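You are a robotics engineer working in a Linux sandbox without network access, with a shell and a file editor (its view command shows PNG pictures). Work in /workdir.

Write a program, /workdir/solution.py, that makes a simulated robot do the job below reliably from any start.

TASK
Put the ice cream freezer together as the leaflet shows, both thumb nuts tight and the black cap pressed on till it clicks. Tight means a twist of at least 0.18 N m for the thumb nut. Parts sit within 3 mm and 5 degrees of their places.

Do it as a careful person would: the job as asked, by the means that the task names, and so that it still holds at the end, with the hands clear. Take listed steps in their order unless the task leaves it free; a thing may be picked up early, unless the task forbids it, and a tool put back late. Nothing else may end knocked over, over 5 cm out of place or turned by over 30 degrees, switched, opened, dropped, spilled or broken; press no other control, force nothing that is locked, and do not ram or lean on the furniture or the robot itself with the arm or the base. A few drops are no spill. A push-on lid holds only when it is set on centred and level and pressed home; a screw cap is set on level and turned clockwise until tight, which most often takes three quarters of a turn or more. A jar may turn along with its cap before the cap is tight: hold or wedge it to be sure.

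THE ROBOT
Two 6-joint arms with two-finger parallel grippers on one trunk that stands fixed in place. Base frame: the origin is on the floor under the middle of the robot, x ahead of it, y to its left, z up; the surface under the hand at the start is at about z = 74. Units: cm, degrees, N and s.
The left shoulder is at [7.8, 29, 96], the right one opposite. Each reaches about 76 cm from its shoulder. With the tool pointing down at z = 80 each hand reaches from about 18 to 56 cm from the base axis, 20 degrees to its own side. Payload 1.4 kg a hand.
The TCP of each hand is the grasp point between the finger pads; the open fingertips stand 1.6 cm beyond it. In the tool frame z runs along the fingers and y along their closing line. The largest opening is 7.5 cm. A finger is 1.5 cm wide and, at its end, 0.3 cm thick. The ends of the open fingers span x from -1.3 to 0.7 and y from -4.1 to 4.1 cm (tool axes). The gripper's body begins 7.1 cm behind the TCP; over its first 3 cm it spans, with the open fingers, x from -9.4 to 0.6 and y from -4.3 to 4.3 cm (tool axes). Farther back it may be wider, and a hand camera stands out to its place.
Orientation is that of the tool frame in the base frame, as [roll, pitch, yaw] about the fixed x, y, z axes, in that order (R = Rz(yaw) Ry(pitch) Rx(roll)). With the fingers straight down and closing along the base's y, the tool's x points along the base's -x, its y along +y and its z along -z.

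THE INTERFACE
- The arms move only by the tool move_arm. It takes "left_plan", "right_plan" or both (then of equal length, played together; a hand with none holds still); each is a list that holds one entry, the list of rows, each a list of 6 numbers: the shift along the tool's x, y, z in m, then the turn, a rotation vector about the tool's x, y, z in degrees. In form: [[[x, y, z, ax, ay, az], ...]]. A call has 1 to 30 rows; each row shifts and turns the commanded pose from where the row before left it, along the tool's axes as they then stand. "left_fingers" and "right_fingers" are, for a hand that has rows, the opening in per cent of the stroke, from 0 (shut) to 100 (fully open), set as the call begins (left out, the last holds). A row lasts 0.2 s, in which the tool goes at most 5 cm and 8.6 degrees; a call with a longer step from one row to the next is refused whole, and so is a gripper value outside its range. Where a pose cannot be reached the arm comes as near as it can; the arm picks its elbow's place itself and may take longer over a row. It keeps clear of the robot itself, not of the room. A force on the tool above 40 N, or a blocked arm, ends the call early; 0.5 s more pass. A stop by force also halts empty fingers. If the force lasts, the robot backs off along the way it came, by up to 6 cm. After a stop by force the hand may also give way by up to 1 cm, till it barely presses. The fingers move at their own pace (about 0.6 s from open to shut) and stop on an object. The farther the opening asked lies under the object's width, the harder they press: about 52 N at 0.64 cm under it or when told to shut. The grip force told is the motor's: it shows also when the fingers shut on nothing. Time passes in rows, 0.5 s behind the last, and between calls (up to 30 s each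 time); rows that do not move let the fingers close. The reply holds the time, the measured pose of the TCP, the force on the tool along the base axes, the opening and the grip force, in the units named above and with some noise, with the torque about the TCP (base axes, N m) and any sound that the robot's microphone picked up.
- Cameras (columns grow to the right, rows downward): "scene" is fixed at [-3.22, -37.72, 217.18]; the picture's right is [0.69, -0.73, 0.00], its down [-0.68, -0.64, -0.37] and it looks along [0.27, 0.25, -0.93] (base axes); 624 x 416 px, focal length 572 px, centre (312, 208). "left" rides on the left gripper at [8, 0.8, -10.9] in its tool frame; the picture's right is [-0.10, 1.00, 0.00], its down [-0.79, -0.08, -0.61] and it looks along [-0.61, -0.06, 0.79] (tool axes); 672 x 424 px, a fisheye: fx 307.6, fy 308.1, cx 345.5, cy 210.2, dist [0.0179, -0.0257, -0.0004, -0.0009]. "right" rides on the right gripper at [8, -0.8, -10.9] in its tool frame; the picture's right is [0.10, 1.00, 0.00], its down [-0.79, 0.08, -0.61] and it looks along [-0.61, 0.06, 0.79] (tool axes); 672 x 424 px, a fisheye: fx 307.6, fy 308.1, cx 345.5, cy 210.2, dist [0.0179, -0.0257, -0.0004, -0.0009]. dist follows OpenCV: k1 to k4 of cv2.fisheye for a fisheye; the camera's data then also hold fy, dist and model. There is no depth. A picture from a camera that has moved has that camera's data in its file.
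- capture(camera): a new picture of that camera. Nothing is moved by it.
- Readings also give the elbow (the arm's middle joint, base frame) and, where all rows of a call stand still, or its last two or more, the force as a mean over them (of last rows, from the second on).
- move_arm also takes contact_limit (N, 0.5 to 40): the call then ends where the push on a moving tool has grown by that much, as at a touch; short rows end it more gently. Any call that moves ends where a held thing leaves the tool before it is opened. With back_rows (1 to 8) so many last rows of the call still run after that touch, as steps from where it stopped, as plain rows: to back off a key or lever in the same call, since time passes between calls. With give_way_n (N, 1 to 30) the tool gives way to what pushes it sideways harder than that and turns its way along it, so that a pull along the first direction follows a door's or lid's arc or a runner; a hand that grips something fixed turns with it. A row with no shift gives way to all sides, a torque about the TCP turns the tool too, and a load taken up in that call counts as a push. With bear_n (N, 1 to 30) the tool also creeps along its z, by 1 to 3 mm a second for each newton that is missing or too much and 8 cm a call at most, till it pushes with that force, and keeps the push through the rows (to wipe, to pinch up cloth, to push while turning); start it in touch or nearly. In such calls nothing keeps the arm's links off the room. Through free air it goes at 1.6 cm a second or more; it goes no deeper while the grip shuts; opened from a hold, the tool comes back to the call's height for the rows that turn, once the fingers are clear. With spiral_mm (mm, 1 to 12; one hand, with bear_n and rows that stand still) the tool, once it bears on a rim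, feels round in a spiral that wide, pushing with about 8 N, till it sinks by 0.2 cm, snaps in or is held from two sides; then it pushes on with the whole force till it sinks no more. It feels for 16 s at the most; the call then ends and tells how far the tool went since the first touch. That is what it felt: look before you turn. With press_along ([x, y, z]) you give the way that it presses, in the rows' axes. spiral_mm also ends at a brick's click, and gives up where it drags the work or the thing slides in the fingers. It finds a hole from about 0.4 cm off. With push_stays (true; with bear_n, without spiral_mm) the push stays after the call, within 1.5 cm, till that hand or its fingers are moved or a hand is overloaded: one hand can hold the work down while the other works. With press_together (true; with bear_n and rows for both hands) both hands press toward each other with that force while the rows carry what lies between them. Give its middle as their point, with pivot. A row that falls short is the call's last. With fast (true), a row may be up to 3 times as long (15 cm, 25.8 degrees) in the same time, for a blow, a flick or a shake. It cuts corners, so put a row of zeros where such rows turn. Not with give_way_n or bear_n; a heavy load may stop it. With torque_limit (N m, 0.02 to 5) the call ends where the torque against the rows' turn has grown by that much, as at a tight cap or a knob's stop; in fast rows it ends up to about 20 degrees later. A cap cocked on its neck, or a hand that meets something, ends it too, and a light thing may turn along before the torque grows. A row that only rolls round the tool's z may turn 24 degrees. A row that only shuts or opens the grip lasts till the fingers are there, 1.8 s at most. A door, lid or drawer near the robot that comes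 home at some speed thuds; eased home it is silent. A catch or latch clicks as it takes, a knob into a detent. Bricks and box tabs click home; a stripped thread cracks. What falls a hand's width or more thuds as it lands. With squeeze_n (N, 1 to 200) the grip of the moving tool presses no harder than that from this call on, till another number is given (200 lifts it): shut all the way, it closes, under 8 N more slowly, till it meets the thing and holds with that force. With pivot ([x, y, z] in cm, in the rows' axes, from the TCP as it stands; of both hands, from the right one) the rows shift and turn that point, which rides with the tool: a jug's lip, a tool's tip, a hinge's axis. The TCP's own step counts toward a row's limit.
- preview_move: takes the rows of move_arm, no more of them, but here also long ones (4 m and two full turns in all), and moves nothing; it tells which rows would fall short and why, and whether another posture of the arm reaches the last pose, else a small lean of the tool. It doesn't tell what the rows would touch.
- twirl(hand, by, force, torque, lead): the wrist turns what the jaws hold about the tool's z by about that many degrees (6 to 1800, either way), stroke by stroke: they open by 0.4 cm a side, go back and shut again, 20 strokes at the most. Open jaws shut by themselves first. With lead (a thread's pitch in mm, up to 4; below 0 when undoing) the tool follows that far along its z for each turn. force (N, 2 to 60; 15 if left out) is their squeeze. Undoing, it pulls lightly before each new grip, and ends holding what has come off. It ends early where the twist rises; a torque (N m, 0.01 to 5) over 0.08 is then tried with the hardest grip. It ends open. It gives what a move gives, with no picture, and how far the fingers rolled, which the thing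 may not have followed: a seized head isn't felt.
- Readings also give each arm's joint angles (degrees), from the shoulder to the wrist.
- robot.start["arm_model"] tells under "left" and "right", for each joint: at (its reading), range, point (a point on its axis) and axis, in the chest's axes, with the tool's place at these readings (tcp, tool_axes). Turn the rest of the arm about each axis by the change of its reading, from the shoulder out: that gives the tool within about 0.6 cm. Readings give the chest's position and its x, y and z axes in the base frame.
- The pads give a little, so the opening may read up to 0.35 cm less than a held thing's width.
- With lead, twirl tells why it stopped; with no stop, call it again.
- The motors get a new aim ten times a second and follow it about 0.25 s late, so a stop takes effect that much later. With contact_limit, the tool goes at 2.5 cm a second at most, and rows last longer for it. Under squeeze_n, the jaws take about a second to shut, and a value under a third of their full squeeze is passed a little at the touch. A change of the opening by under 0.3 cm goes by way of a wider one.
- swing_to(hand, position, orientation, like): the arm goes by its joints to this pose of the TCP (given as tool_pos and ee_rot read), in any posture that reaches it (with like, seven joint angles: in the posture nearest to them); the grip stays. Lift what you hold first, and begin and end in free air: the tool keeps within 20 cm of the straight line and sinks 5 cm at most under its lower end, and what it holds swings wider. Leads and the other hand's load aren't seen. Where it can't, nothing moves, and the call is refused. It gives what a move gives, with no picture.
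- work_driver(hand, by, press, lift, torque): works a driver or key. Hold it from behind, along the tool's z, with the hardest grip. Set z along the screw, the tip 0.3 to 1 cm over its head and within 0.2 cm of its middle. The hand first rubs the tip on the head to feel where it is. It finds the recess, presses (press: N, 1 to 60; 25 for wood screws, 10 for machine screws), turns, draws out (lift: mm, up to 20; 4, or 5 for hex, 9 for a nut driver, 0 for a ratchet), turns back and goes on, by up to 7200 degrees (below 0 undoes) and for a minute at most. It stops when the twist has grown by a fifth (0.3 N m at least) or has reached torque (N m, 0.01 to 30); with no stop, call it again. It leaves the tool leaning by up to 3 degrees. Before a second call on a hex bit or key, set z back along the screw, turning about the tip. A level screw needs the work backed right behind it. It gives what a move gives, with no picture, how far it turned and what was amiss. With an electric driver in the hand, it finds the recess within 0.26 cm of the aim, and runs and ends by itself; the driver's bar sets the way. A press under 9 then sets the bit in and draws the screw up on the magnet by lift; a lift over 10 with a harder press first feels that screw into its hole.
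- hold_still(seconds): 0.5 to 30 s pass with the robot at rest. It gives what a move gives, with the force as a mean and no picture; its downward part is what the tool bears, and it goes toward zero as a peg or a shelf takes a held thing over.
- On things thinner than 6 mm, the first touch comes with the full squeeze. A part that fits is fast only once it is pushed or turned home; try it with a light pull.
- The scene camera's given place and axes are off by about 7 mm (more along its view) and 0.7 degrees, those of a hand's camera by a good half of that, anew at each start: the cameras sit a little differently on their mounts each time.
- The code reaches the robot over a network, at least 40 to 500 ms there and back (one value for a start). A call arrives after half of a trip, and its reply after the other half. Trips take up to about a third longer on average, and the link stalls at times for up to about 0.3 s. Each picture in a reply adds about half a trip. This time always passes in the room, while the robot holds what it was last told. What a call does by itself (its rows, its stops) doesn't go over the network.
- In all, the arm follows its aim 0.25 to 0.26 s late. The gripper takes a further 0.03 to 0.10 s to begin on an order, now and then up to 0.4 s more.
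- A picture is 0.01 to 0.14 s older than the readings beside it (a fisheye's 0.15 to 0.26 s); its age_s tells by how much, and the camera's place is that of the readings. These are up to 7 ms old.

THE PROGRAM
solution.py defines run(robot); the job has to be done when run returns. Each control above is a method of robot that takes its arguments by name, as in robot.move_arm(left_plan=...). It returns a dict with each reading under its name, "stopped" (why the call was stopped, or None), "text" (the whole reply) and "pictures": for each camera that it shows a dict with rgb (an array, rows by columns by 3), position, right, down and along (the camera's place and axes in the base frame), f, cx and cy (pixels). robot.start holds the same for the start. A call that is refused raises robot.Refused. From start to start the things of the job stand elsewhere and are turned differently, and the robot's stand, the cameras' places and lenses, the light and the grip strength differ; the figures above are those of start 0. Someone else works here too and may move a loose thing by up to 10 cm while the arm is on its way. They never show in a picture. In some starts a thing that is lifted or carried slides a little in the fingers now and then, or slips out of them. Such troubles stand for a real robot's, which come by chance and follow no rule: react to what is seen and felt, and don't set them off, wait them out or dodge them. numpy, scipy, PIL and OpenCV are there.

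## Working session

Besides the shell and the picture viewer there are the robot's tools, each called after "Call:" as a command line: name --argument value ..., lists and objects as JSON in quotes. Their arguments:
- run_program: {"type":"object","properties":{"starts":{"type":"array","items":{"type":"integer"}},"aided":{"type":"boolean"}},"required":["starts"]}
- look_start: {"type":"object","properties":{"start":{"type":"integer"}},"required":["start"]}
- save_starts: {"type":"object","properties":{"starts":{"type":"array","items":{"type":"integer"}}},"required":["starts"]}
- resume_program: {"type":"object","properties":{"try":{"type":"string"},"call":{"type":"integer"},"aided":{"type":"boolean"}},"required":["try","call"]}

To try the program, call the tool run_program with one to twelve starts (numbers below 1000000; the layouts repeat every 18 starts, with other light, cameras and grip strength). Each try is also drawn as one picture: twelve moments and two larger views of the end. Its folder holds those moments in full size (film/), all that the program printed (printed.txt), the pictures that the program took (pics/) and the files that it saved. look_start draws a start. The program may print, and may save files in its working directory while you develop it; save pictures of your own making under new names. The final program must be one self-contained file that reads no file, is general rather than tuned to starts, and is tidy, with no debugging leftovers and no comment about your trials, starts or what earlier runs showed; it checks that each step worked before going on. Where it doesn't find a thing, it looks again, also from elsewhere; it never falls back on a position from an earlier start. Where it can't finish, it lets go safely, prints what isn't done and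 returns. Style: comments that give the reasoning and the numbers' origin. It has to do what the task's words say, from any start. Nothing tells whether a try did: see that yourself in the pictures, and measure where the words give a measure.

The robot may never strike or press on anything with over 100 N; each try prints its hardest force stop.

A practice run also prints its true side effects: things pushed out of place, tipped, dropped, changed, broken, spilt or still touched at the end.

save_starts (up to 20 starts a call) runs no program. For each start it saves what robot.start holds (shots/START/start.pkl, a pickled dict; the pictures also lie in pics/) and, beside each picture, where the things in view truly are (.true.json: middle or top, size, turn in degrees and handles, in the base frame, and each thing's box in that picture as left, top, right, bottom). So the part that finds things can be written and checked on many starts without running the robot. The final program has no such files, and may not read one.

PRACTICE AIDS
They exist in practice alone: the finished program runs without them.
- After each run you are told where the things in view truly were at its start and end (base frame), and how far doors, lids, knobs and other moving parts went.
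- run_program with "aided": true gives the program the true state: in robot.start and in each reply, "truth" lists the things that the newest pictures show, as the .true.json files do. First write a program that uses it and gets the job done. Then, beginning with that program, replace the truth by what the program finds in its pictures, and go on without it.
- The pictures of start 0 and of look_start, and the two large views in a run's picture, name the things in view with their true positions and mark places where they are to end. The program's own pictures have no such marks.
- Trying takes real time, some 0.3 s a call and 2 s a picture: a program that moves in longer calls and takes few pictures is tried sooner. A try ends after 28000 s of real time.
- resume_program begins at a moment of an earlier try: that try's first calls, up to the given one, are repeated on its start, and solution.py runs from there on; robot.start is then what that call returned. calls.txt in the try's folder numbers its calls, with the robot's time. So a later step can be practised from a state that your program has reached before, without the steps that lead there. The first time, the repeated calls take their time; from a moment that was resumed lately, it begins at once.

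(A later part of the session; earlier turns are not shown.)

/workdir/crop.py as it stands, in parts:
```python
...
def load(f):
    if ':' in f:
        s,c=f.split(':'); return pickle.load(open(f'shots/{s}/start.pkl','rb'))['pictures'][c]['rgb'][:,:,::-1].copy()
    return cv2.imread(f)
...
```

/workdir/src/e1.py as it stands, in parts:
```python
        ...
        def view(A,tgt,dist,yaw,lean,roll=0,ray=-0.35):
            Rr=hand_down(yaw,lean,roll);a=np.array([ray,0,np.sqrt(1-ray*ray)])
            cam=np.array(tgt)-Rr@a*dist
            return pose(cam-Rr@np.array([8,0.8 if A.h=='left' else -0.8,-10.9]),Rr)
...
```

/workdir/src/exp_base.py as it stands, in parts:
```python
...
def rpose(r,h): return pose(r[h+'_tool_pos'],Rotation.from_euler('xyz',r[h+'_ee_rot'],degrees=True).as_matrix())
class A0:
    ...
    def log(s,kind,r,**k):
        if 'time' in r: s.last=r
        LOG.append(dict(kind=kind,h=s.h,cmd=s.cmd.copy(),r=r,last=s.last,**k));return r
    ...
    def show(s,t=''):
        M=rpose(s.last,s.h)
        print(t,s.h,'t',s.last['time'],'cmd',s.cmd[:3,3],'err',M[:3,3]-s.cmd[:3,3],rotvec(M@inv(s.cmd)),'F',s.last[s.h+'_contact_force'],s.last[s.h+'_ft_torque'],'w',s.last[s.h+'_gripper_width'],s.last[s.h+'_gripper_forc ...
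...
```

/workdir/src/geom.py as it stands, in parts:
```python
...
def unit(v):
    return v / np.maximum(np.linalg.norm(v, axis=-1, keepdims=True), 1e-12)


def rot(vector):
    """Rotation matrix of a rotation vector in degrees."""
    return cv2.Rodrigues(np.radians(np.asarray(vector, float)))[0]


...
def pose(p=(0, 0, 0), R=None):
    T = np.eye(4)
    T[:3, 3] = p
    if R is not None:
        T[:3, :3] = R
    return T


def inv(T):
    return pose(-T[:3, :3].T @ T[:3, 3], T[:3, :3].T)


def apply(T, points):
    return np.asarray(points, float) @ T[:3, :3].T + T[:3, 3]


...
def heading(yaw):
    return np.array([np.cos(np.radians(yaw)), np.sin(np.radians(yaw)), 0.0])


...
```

View /workdir/v/a.png

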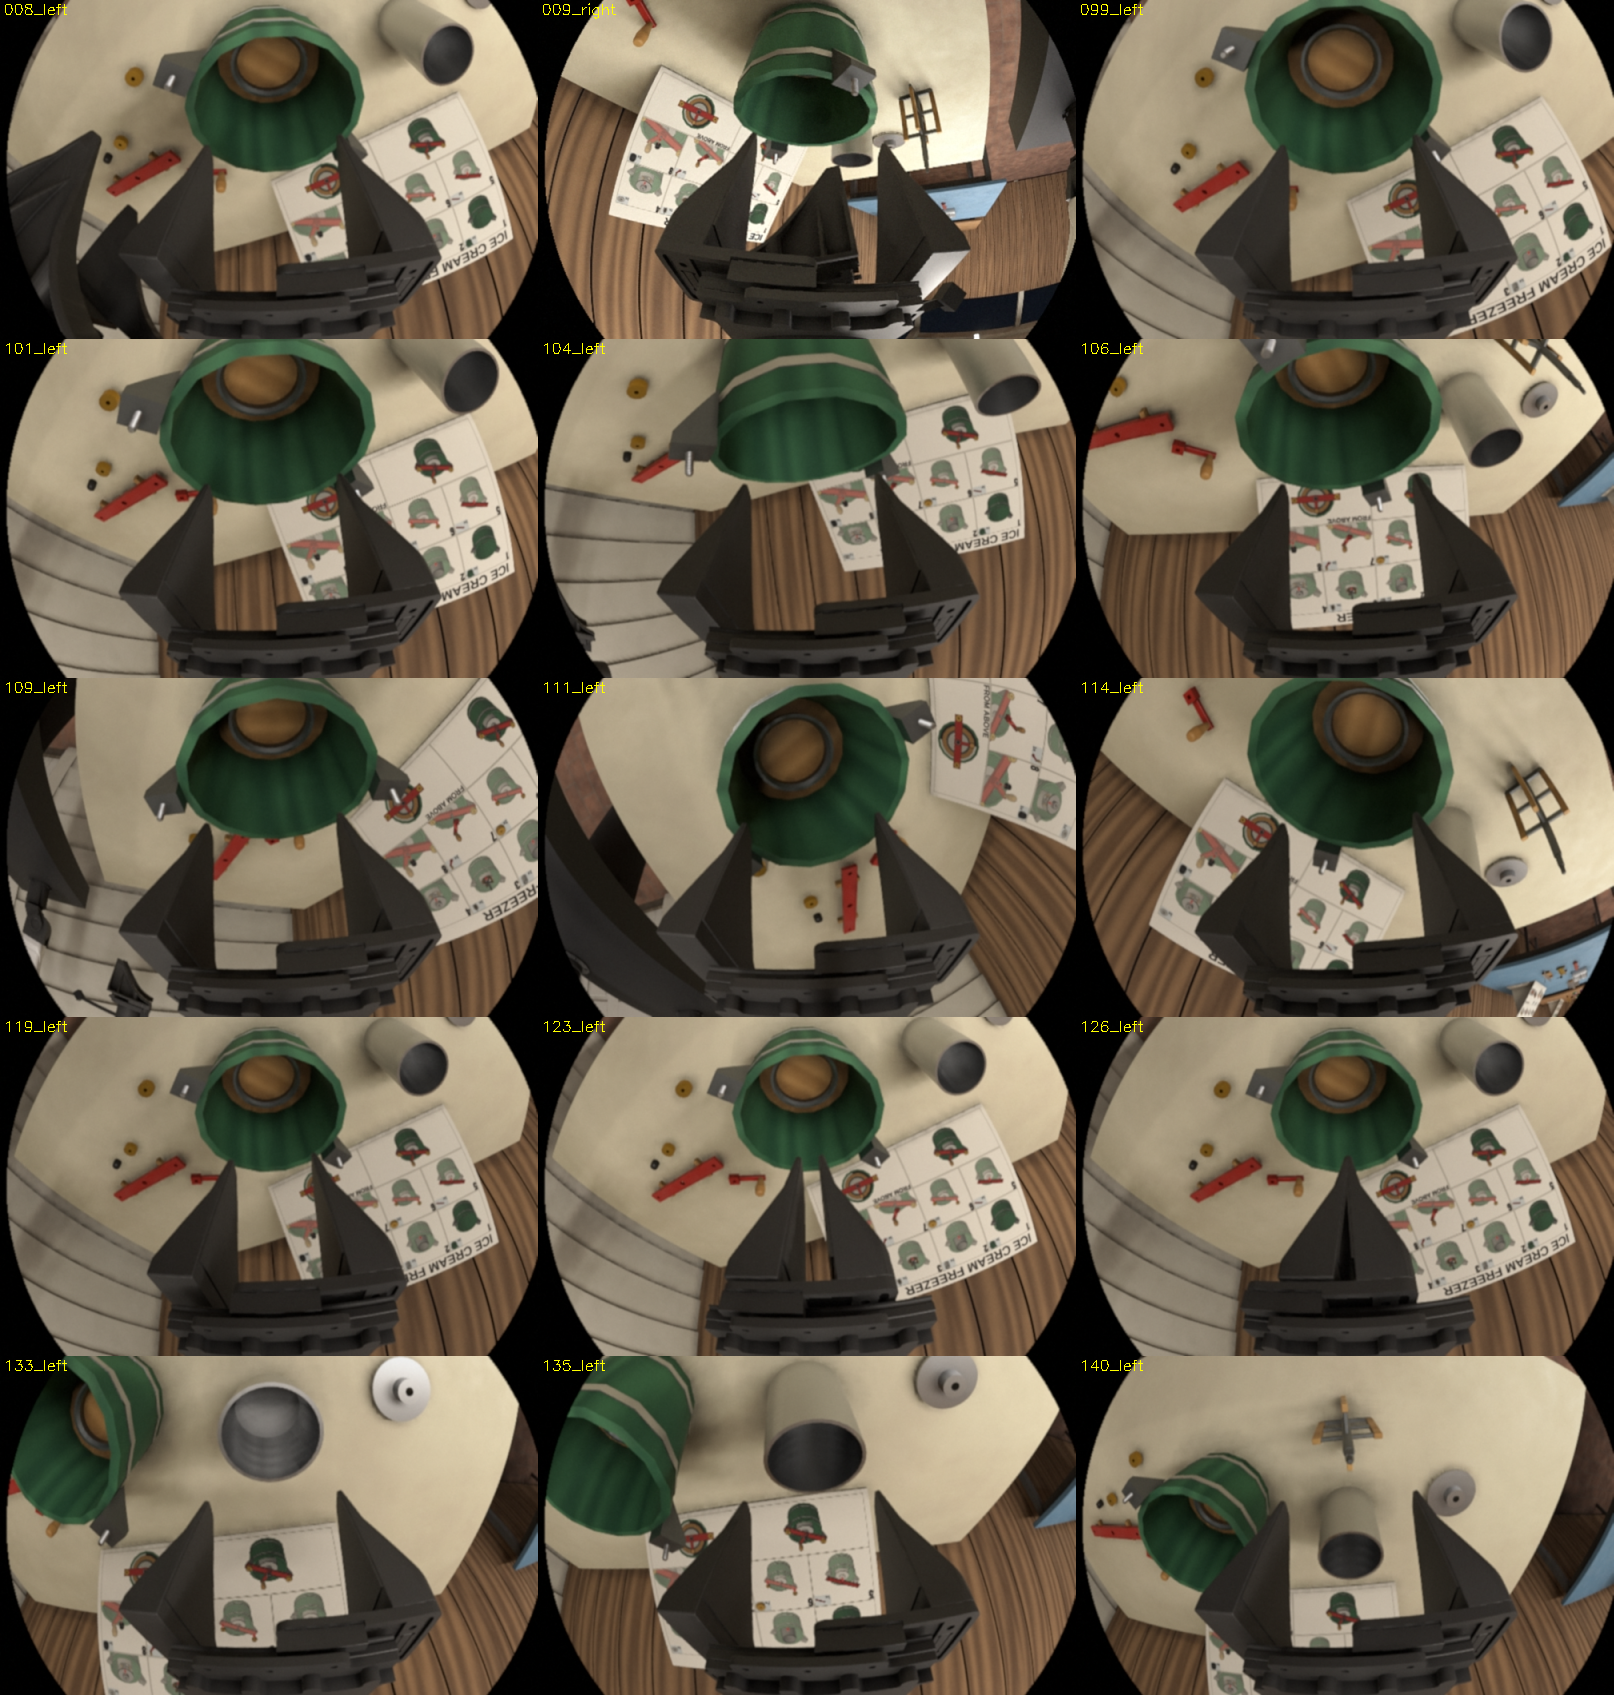

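```bash
cd /workdir; cat > src/vis0.py <<'E'
from scipy.spatial import ConvexHull


def lathe(profile, sides=24, phase=0.0, at=(0, 0, 0)):
    """A turned piece. profile: (radius, height, material of the band that starts here), going
    out along the bottom, up the outside and in along the top."""
    ring = np.array([heading(phase + 360 * i / sides) for i in range(sides)])
    points = np.vstack([r * ring + h * Z for r, h, _ in profile]) + at
    faces, paints = [], []
    for j, (r, _, paint) in enumerate(profile[:-1]):
        for i in range(sides):
            a, b = j * sides + i, j * sides + (i + 1) % sides
            for face, wide in (((a, b, b + sides), r), ((a, b + sides, a + sides), profile[j + 1][0])):
                if wide > 0:
                    faces.append(face)
                    paints.append(paint)
    return points, np.array(faces), paints


def solid(points, paint):
    """The convex piece round these points."""
    points = np.asarray(points, float)
    hull = ConvexHull(points)
    faces = hull.simplices
    a, b, c = points[faces].transpose(1, 0, 2)
    inward = np.sum(np.cross(b - a, c - a) * hull.equations[:, :3], axis=1) < 0
    faces[inward] = faces[inward, ::-1]
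    return points, faces, [paint] * len(faces)


def block(xs, ys, zs, paint):
    return solid([(x, y, z) for x in xs for y in ys for z in zs], paint)


def placed(piece, T):
    return apply(T, piece[0]), piece[1], piece[2]


class Mesh:
    """A thing's surface as triangles, with the edges that a picture can show."""

    def __init__(self, *pieces):
        starts = np.cumsum([0] + [len(p[0]) for p in pieces])
        self.points = np.vstack([p[0] for p in pieces])
        self.faces = np.vstack([p[1] + s for p, s in zip(pieces, starts)])
        self.paints = np.array([paint for p in pieces for paint in p[2]])
        a, b, c = self.points[self.faces].transpose(1, 0, 2)
        self.normals = unit(np.cross(b - a, c - a))
        owner = {(f[i], f[(i + 1) % 3]): n for n, f in enumerate(self.faces.tolist()) for i in range(3)}
        edges = np.array([(u, v, n, owner.get((v, u), n)) for (u, v), n in owner.items() if u < v or (v, u) not in owner])
        bend = np.sum(self.normals[edges[:, 2]] * self.normals[edges[:, 3]], axis=1)
        border = self.paints[edges[:, 2]] != self.paints[edges[:, 3]]
        keep = (bend < 0.9995) | border
        self.ends, self.sides = edges[keep, :2], edges[keep, 2:]
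        # Bends under 35 degrees are shaded smoothly and show only as outlines.
        self.border, self.crease = border[keep], bend[keep] < 0.82


class View:
    """A picture with its lens. Points are given in the camera's axes (right, down, along)."""

    def __init__(self, picture):
        self.rgb = picture['rgb']
        self.size = np.array(self.rgb.shape[1::-1])
        axes = np.array([picture['right'], picture['down'], picture['along']]).T
        self.pose = pose(picture['position'], Rotation.from_matrix(axes).as_matrix())
        self.focal = np.array([picture['f'], picture.get('fy', picture['f'])])
        self.centre = np.array([picture['cx'], picture['cy']])
        self.bend = picture.get('dist')
        self.tone = cv2.GaussianBlur(np.log(self.rgb.astype(np.float32) + 25), (0, 0), 0.7)
        self.free = np.ones(self.rgb.shape[:2], np.uint8)
        if self.bend is not None:
            v, u = np.indices(self.free.shape)
            self.free[np.hypot(u - self.centre[0], v - self.centre[1]) > 328] = 0  # the fisheye's black corners

    def spread(self, angle):
        return angle * (1 + sum(k * angle ** (2 * i + 2) for i, k in enumerate(self.bend)))

    def project(self, P):
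        if self.bend is None:
            return P[..., :2] / np.maximum(P[..., 2:], 1e-3) * self.focal + self.centre
        r = np.maximum(np.linalg.norm(P[..., :2], axis=-1, keepdims=True), 1e-9)
        return P[..., :2] / r * self.spread(np.minimum(np.arctan2(r, P[..., 2:]), 1.45)) * self.focal + self.centre

    def rays(self, pixels):
        u = (np.asarray(pixels, float) - self.centre) / self.focal
        if self.bend is None:
            return unit(np.concatenate([u, np.ones_like(u[..., :1])], axis=-1))
        r = np.maximum(np.linalg.norm(u, axis=-1, keepdims=True), 1e-9)
        angles = np.linspace(0, 1.45, 300)
        angle = np.interp(r, self.spread(angles), angles)
        return np.concatenate([u / r * np.sin(angle), np.cos(angle)], axis=-1)

    def usable(self, pixels):
        u = np.round(pixels).astype(int)
        inside = np.all((u >= 2) & (u < self.size - 2), axis=-1)
        u = np.clip(u, 0, self.size - 1)
        return inside & (self.free[u[..., 1], u[..., 0]] > 0)


def sample(image, pixels):
    flat = pixels.reshape(len(pixels), -1, 2).astype(np.float32)
    values = cv2.remap(image, flat[..., 0], flat[..., 1], cv2.INTER_LINEAR, borderMode=cv2.BORDER_REPLICATE)
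    return values.reshape(pixels.shape[:-1] + image.shape[2:])


def first_hit(rays, bodies):
    """Distance along each ray from the camera to the nearest of the bodies (mesh, pose in the camera)."""
    depth = np.full(len(rays), np.inf)
    rays = rays.astype(np.float32)
    for mesh, T in bodies:
        a, b, c = apply(T, mesh.points)[mesh.faces].astype(np.float32).transpose(1, 0, 2)
        n = np.cross(b - a, c - a)
        height = np.sum(n * a, axis=1)
        a, b, c, n, height = (v[height < 0] for v in (a, b, c, n, height))
        inside = (rays @ np.cross(a, b).T <= 0) & (rays @ np.cross(b, c).T <= 0) & (rays @ np.cross(c, a).T <= 0)
        i, j = np.nonzero(inside)
        np.minimum.at(depth, i, height[j] / np.minimum(np.sum(rays[i] * n[j], axis=1), -1e-12))
    return depth


class Outline:
    """Points along those edges of a mesh that a view shows, with the mesh at T in the camera."""

    def __init__(self, view, mesh, T, others=(), spacing=3.0):
        P = apply(T, mesh.points)
        facing = np.sum((mesh.normals @ T[:3, :3].T) * P[mesh.faces[:, 0]], axis=1) < 0
        one, two = facing[mesh.sides].T
        shown = np.nonzero((one != two) | ((one | two) & (mesh.border | mesh.crease)))[0]
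        a, b = view.project(P[mesh.ends[shown].T])
        length = np.minimum(np.linalg.norm(b - a, axis=1), 400) + 1e-6
        run = np.cumsum(length)
        marks = np.arange(spacing / 2, run[-1], spacing)
        k = np.searchsorted(run, marks)
        share, edge = ((run[k] - marks) / length[k])[:, None], shown[k]
        u, v = mesh.ends[edge].T
        Q = P[u] * share + P[v] * (1 - share)
        pixels = view.project(Q)
        along = unit(view.project(Q + 0.01 * unit(P[v] - P[u])) - pixels)
        keep = np.nonzero(view.usable(pixels))[0]
        distance = np.linalg.norm(Q[keep], axis=1)
        keep = keep[first_hit(unit(Q[keep]), [(mesh, T), *others]) > distance - 0.12]
        self.edge, self.share = edge[keep], share[keep]
        self.points = (mesh.points[u] * share + mesh.points[v] * (1 - share))[keep]
        self.pixels, self.normals = pixels[keep], along[keep] @ [[0, 1], [-1, 0]]
        self.strong = ((one != two) | mesh.border)[self.edge]

    def match(self, view, reach):
        """For each point the offset (px, along its normal) of the edge that the picture shows
        within reach, and a weight that is 0 where it shows none."""
        if not len(self.pixels):
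            return np.zeros(0), np.zeros(0)
        steps = np.arange(-reach - 1.5, reach + 1.51, 0.5)
        across = self.pixels[:, None] + steps[None, :, None] * self.normals[:, None]
        along = self.normals[:, None] @ [[0, 1], [-1, 0]]
        tone = sum(sample(view.tone, across + s * along) for s in (-1.2, 0, 1.2)) / 3
        slope = np.linalg.norm(tone[:, 2:] - tone[:, :-2], axis=2) * view.usable(across[:, 1:-1])
        left, mid, right, steps = slope[:, :-2], slope[:, 1:-1], slope[:, 2:], steps[2:-2]
        merit = (mid >= left) * (mid > right) * (left > 0) * (right > 0) * np.sqrt(np.minimum(mid, 0.25)) * np.exp(-(steps / reach) ** 2)
        i, j = np.arange(len(merit)), merit.argmax(axis=1)
        left, mid, right = left[i, j], mid[i, j], right[i, j]
        offset = steps[j] + 0.25 * np.clip((left - right) / np.minimum(left + right - 2 * mid, -1e-6), -1, 1)
        return offset, (merit[i, j] > 0) * np.clip((mid - 0.02) / 0.08, 0, 1)
E
cat > dev.py <<'E'
import pickle,json,glob,os,sys,time
def src(*names):
    return '\n'.join(open(f'/workdir/src/{n}.py').read() for n in names)
def draw(view,items,k=3,box=None,color=(0,255,255),pad=25,im=None):
    import cv2,numpy as np
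    if im is None: im=cv2.resize(view.rgb[:,:,::-1],None,fx=k,fy=k,interpolation=cv2.INTER_CUBIC)
    allp=[]
    for px in items:
        allp.append(px)
        for p in px: cv2.circle(im,tuple(np.round(((p+.5)*k-.5)*4).astype(int)),3,color,-1,cv2.LINE_AA,2)
    if box=='auto':
        P=np.vstack(allp)
        if len(P)==0: return im
        box=[*np.maximum(P.min(0)-pad,0),*(P.max(0)+pad)]
    if box is not None:
        b=(np.array(box)*k).astype(int); im=im[b[1]:b[3],b[0]:b[2]]
    return im
def tile(ims,out,cols,size=None,labels=None):
    import cv2,numpy as np
    if size: ims=[cv2.resize(i,None,fx=min(size[0]/i.shape[1],size[1]/i.shape[0]),fy=min(size[0]/i.shape[1],size[1]/i.shape[0]),interpolation=cv2.INTER_AREA) for i in ims]
    H=max(i.shape[0] for i in ims);W=max(i.shape[1] for i in ims)
    ims=[np.pad(i,((0,H-i.shape[0]),(0,W-i.shape[1]),(0,0))) for i in ims]
    if labels:
        for i,l in zip(ims,labels): cv2.putText(i,str(l),(3,14),0,0.45,(0,0,0),3);cv2.putText(i,str(l),(3,14),0,0.45,(255,255,255),1)
    while len(ims)%cols: ims.append(np.zeros_like(ims[0]))
    cv2.imwrite(out,np.vstack([np.hstack(ims[i:i+cols]) for i in range(0,len(ims),cols)]))
def grid(view_rgb,box,k):
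    import cv2,numpy as np
    x0,y0,x1,y1=box
    im=cv2.resize(np.ascontiguousarray(view_rgb[y0:y1,x0:x1,::-1]),None,fx=k,fy=k,interpolation=cv2.INTER_CUBIC)
    im=(255*(im/255.)**0.6).astype(np.uint8)
    for x in range((x0//20+1)*20,x1,20):
        for y in range((y0//20+1)*20,y1,20): cv2.drawMarker(im,(int((x-x0+.5)*k),int((y-y0+.5)*k)),(0,255,255),0,5,1)
        cv2.putText(im,str(x),(int((x-x0)*k)-12,12),0,0.4,(0,255,255),1)
    for y in range((y0//20+1)*20,y1,20): cv2.putText(im,str(y),(0,int((y-y0)*k)+6),0,0.4,(0,255,255),1)
    return im
E
python3 - <<'E'
from dev import *
import cv2,numpy as np
P='runs/004_start2/pics/'
ims=[grid(cv2.imread(P+f)[:,:,::-1],(140,150,560,424),3) for f in ['183_right.png','189_right.png']]
cv2.imwrite('v/a.png',np.vstack(ims))
E
```

```text
(no output)
```

View /workdir/v/a.png

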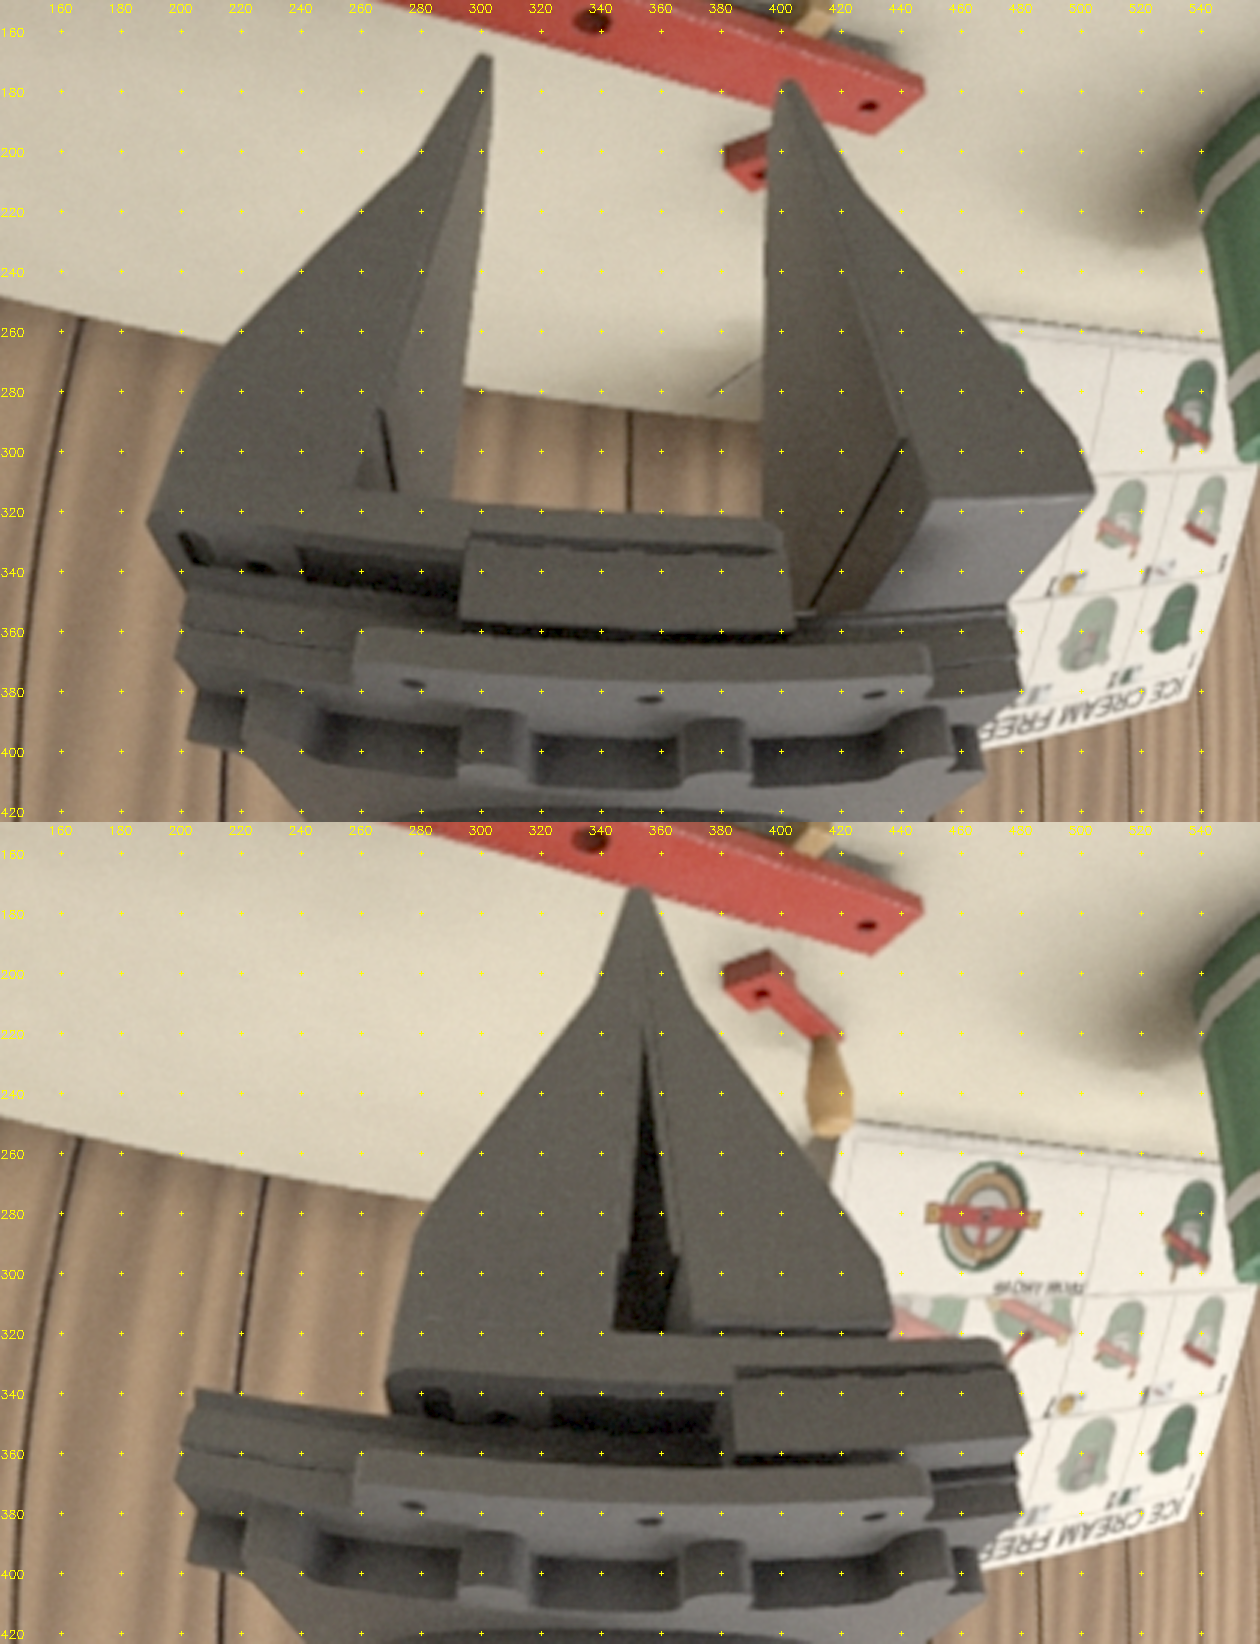

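```bash
cd /workdir; cat > t1.py <<'E'
from dev import *
exec(src('geom','exp_base','vis0'))
LOG=pickle.load(open('runs/004_start2/log.pkl','rb'))
caps=[l for l in LOG if l['kind']=='cap']
for h in ['left','right']:
    Ms=[inv(rpose(l['last'],h))@View(l['r']['pictures'][h]).pose for l in caps if l['h']==h]
    print(h,np.mean([M[:3,3] for M in Ms],0),np.std([M[:3,3] for M in Ms],0));print(np.mean([M[:3,:3] for M in Ms],0).round(4).tolist())
M=Ms[-1];v=View(caps[-1]['r']['pictures']['right'])
def tri(obs,sg):
    A=np.zeros((3,3));b=np.zeros(3)
    for w,px in obs:
        d=M[:3,:3]@v.rays(np.array(px));o=M[:3,3]-sg*w/2*Y;Pm=np.eye(3)-np.outer(d,d);A+=Pm;b+=Pm@o
    return np.linalg.solve(A,b)
for n,sg,a,b in [('tip',-1,(301.5,167.5),(351,171)),('kink',-1,(278,201),(337,207)),('sh',-1,(208,270),(280,280)),('base',-1,(189,323),(269,335)),('notch',-1,(266,285),(346,292)),
  ('tip',1,(403,176),(354,171)),('kink',1,(428,214),(370,208)),('sh',1,(499,295),(433,294)),('base',1,(505,314),(437,319)),('notch',1,(441,296),(366,293)),('bi',1,(450,316),(370,319))]:
    print(n,sg,tri([(4.49,a),(0,b)],sg))
for px in [(304,175),(301,220),(297,260),(291,316)]:
    d=M[:3,:3]@v.rays(np.array(px));print(px,M[:3,3]+d*(-2.245-M[1,3])/d[1])
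for px in [(397,190),(395,230),(394,280),(394,323)]:
    d=M[:3,:3]@v.rays(np.array(px));print(px,M[:3,3]+d*(2.245-M[1,3])/d[1])
for s in [0,1,2,3]:
    d=pickle.load(open(f'shots/{s}/start.pkl','rb'))
    for h in ['left','right']: print(s,h,(inv(rpose(d,h))@View(d['pictures'][h]).pose)[:3].round(3).tolist())
ims=[]
for s in range(18):
    if s==15: continue
    d=pickle.load(open(f'shots/{s}/start.pkl','rb'))
    ims.append(grid(d['pictures']['left']['rgb'],(230,155,470,215),2))
    ims.append(grid(d['pictures']['right']['rgb'],(230,155,470,215),2))
tile(ims[:24],'v/a.png',2)
E
python3 t1.py
```

```text
left [  7.95   0.77 -11.02] [0.03 0.03 0.02]
[[-0.0974, -0.7866, -0.6097], [0.9952, -0.0769, -0.0597], [0.0001, -0.6126, 0.7904]]
right [  7.98  -0.91 -10.93] [0.05 0.04 0.02]
[[0.0978, -0.7868, -0.6094], [0.9952, 0.0777, 0.0594], [0.0007, -0.6123, 0.7906]]
tip -1 [0.9  0.02 1.11]
kink -1 [ 0.97 -0.55 -1.68]
sh -1 [ 0.92 -2.13 -5.3 ]
base -1 [ 0.79 -2.18 -7.1 ]
notch -1 [ 1.06 -0.23 -5.68]
tip 1 [1.03 0.14 0.92]
kink 1 [ 1.2   0.64 -1.98]
sh 1 [ 1.21  2.25 -5.8 ]
base 1 [ 1.12  2.26 -6.53]
notch 1 [ 1.04  0.34 -5.7 ]
bi 1 [ 1.15  0.39 -6.56]
(304, 175) [-0.4  -2.25  2.57]
(301, 220) [-2.47 -2.25  1.45]
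(297, 260) [-3.57 -2.25 -0.4 ]
(291, 316) [-4.46 -2.25 -3.17]
(397, 190) [0.26 2.25 0.87]
(395, 230) [-1.07  2.25 -0.43]
(394, 280) [-2.36  2.25 -2.32]
(394, 323) [-3.18  2.25 -4.04]
0 left [[-0.099, -0.787, -0.609, 7.994], [0.995, -0.08, -0.059, 0.82], [-0.002, -0.611, 0.791, -11.051]]
0 right [[0.097, -0.787, -0.609, 7.947], [0.995, 0.076, 0.06, -0.661], [-0.001, -0.612, 0.791, -10.978]]
1 left [[-0.099, -0.787, -0.609, 7.78], [0.995, -0.078, -0.061, 0.727], [0.001, -0.612, 0.791, -10.667]]
1 right [[0.097, -0.788, -0.608, 8.142], [0.995, 0.077, 0.058, -0.788], [0.001, -0.611, 0.792, -10.936]]
2 left [[-0.097, -0.786, -0.61, 7.995], [0.995, -0.076, -0.06, 0.746], [0.0, -0.613, 0.79, -11.056]]
2 right [[0.097, -0.787, -0.61, 7.913], [0.995, 0.077, 0.059, -0.866], [0.001, -0.613, 0.79, -10.946]]
3 left [[-0.097, -0.787, -0.61, 8.023], [0.995, -0.077, -0.06, 0.83], [0.0, -0.613, 0.79, -11.022]]
3 right [[0.098, -0.787, -0.609, 8.032], [0.995, 0.078, 0.06, -0.69], [0.001, -0.612, 0.791, -10.939]]
```

View /workdir/v/a.png

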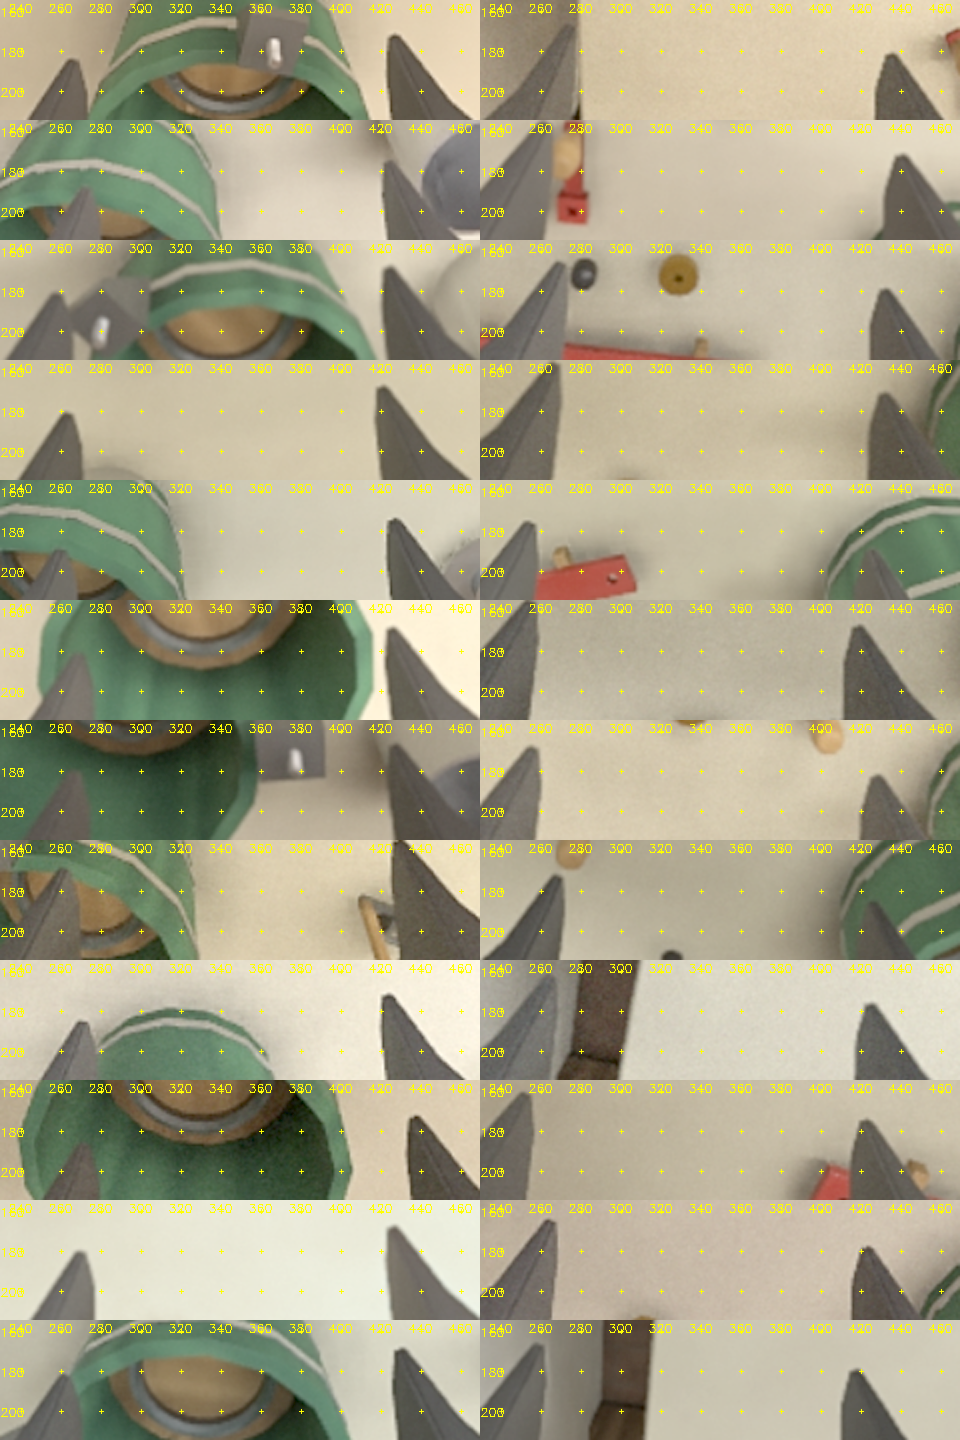

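```bash
cd /workdir; cat > src/ba.py <<'E'
def dpose(x): return pose(x[:3],rot(x[3:]))
def bundle(items,build,shape,sig,poses,psig,reaches,strong=False,verbose=True):
    """items: dicts view, key (pose key), fn(x6)->T_cam_obj, arg for build, others. shape: dict; sig: dict of free names"""
    names=list(sig);s0=np.array([shape[n] for n in names],float);s=s0.copy();keys=list(poses);ns=len(names)
    x=np.concatenate([s]+[poses[k] for k in keys]);x0=np.concatenate([s0]+[np.zeros(6) for k in keys])
    W0=np.concatenate([[1/sig[n]**2 for n in names]]+[1/np.array(psig)**2]*len(keys))
    for reach in reaches:
        cache={}
        def meshes(arg):
            if arg not in cache:
                sh=dict(shape,**dict(zip(names,x[:ns])));m=build(sh,arg)
                cache[arg]=(m,[(build(dict(sh,**{n:sh[n]+1e-3}),arg).points-m.points)/1e-3 for n in names])
            return cache[arg]
        data=[]
        for it in items:
            m,dP=meshes(it.get('arg'));o=ns+6*keys.index(it['key']);xp=x[o:o+6];T=it['fn'](xp);v=it['view']
            ol=Outline(v,m,T,it.get('others',()),2.5);off,w=ol.match(v,reach)
            if strong: w=w*ol.strong
            it['ol']=ol;it['off']=off;it['w']=w;it['T']=T
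            if not len(w): continue
            u,vv=m.ends[ol.edge].T
            J=np.zeros((len(w),len(x)))
            for i,d in enumerate(dP):
                dp=d[u]*ol.share+d[vv]*(1-ol.share)
                J[:,i]=np.sum((v.project(apply(T,ol.points+dp*1e-3))-ol.pixels)*ol.normals,1)/1e-3
            for i in range(6):
                J[:,o+i]=np.sum((v.project(apply(it['fn'](xp+np.eye(6)[i]*1e-3),ol.points))-ol.pixels)*ol.normals,1)/1e-3
            data.append((J,off,w))
        J,off,w=[np.concatenate(a) for a in zip(*data)]
        dx=np.zeros(len(x))
        for k in range(6):
            r=off-J@dx;c=max(0.5,reach/4);ww=w/(1+(r/c)**2)/max(1,c)**2
            H=J.T@(J*ww[:,None])+np.diag(W0);dx=np.linalg.solve(H,J.T@(ww*off)-W0*(x-x0))
        x=x+dx
    if verbose: print('median |r|',np.median(np.abs(r[w>0.5])),'n',len(r));sd=np.sqrt(np.diag(np.linalg.inv(H)));print(', '.join(f'{n}={x[i]:.3f}({sd[i]:.3f})' for i,n in enumerate(names)))
    shape.update(zip(names,x[:ns]))
    for i,k in enumerate(keys): poses[k]=x[ns+6*i:ns+6*i+6]
def nominal_mount(h):
    s=1 if h=='left' else -1
    return pose([8,0.79*s,-10.94],Rotation.from_matrix([[-0.0976*s,-0.7867,-0.6096],[0.9952,-0.0773*s,-0.0596*s],[0,-0.6124,0.7905]]).as_matrix())
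E
cat > t2.py <<'E'
from dev import *
exec(src('geom','exp_base','vis0','ba'))
def build(s,w):
    ps=[]
    for sg in (-1,1):
        def ring(z,g,t,xb,tb): return [(s['xf'],sg*(w/2+g),z),(s['xf'],sg*(w/2+t),z),(xb,sg*(w/2+g),z),(xb,sg*(w/2+tb),z)]
        a=ring(s['zt'],s['g0'],s['t0'],s['b0'],s['t0']);b=ring(s['zk'],s['gk'],s['tk'],s['bk'],s['tk']-.1);c=ring(s['zs'],s['gs'],s['ts'],s['bs'],1.)
        P=np.array(a+b+c);F=[]
        for j in (0,4):
            for i,k in [(0,1),(1,3),(3,2),(2,0)]: F+=[(j+i,j+k,j+k+4),(j+i,j+k+4,j+i+4)]
        F+=[(0,2,3),(0,3,1),(8,9,11),(8,11,10)];F=np.array(F)
        n=np.cross(P[F[0,1]]-P[F[0,0]],P[F[0,2]]-P[F[0,0]])
        if n[0]<0: F=F[:,::-1]
        ps.append((P,F,['dark']*len(F)))
    return Mesh(*ps)
shape=dict(xf=0.7,zt=1.5,g0=0,t0=0.25,b0=-0.8,zk=-1.7,gk=0.1,tk=0.65,bk=-2.8,zs=-5.4,gs=0.25,ts=2.25,bs=-5.5)
items=[];poses={}
def add(pic,h,w,key):
    v=View(pic);v.free[285:]=0;M=nominal_mount(h);poses[key]=np.zeros(6)
    items.append(dict(view=v,key=key,arg=w,fn=lambda x,M=M:inv(pose(M[:3,3]+x[:3],rot(x[3:])@M[:3,:3]))))
for s in range(18):
    if s==15: continue
    d=pickle.load(open(f'shots/{s}/start.pkl','rb'))
    for h in ['left','right']: add(d['pictures'][h],h,7.49,(s,h))
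for l in pickle.load(open('runs/004_start2/log.pkl','rb')):
    if 'w' in l and l['w']>0: add(l['r']['pictures'][l['h']],l['h'],l['last'][l['h']+'_gripper_width'],(2,l['h']))
bundle(items,build,shape,{},poses,[.25]*3+[.3]*3,[14,10,8,6],strong=True)
sig={k:0.3 for k in shape};sig.update(b0=1,bk=1,bs=1,xf=.1,zt=.1,g0=0.05,gk=.1,gs=.1,zs=1e-3)
bundle(items,build,shape,sig,poses,[.25]*3+[.3]*3,[6,5,4,3,3,2,2],strong=True)
P=np.array(list(poses.values()));print(P.mean(0),P.std(0));print(P[:8])
tile([draw(it['view'],[it['ol'].pixels[it['ol'].strong]],3,(180,150,510,290)) for it in items[:2]+items[-8:]],'v/a.png',2,(800,400))
E
python3 t2.py
```

```text
median |r| 0.6450329474311205 n 14473

median |r| 0.15049700940364752 n 13724
xf=0.649(0.040), zt=1.273(0.015), g0=0.007(0.004), t0=0.262(0.005), b0=-0.569(0.043), zk=-1.379(0.020), gk=0.087(0.006), tk=0.741(0.007), bk=-2.875(0.053), zs=-5.400(0.001), gs=0.327(0.067), ts=2.414(0.007), bs=-6.047(0.332)
[ 0.01  0.03 -0.13 -0.09 -0.   -0.  ] [0.32 0.19 0.42 0.2  0.16 0.15]
[[ 0.19 -0.03 -0.18  0.09  0.2  -0.25]
 [ 0.06 -0.47 -0.2  -0.1  -0.17  0.14]
 [ 0.81 -0.05 -0.83  0.02  0.18  0.16]
 [ 0.16  0.16  0.25  0.23  0.09 -0.29]
 [-0.15  0.14  0.26 -0.03 -0.14 -0.39]
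 [-0.1  -0.17 -0.13  0.11  0.    0.38]
 [ 0.26  0.16 -0.47 -0.12 -0.08 -0.04]
 [-0.51 -0.12 -0.07 -0.01 -0.32 -0.03]]
```

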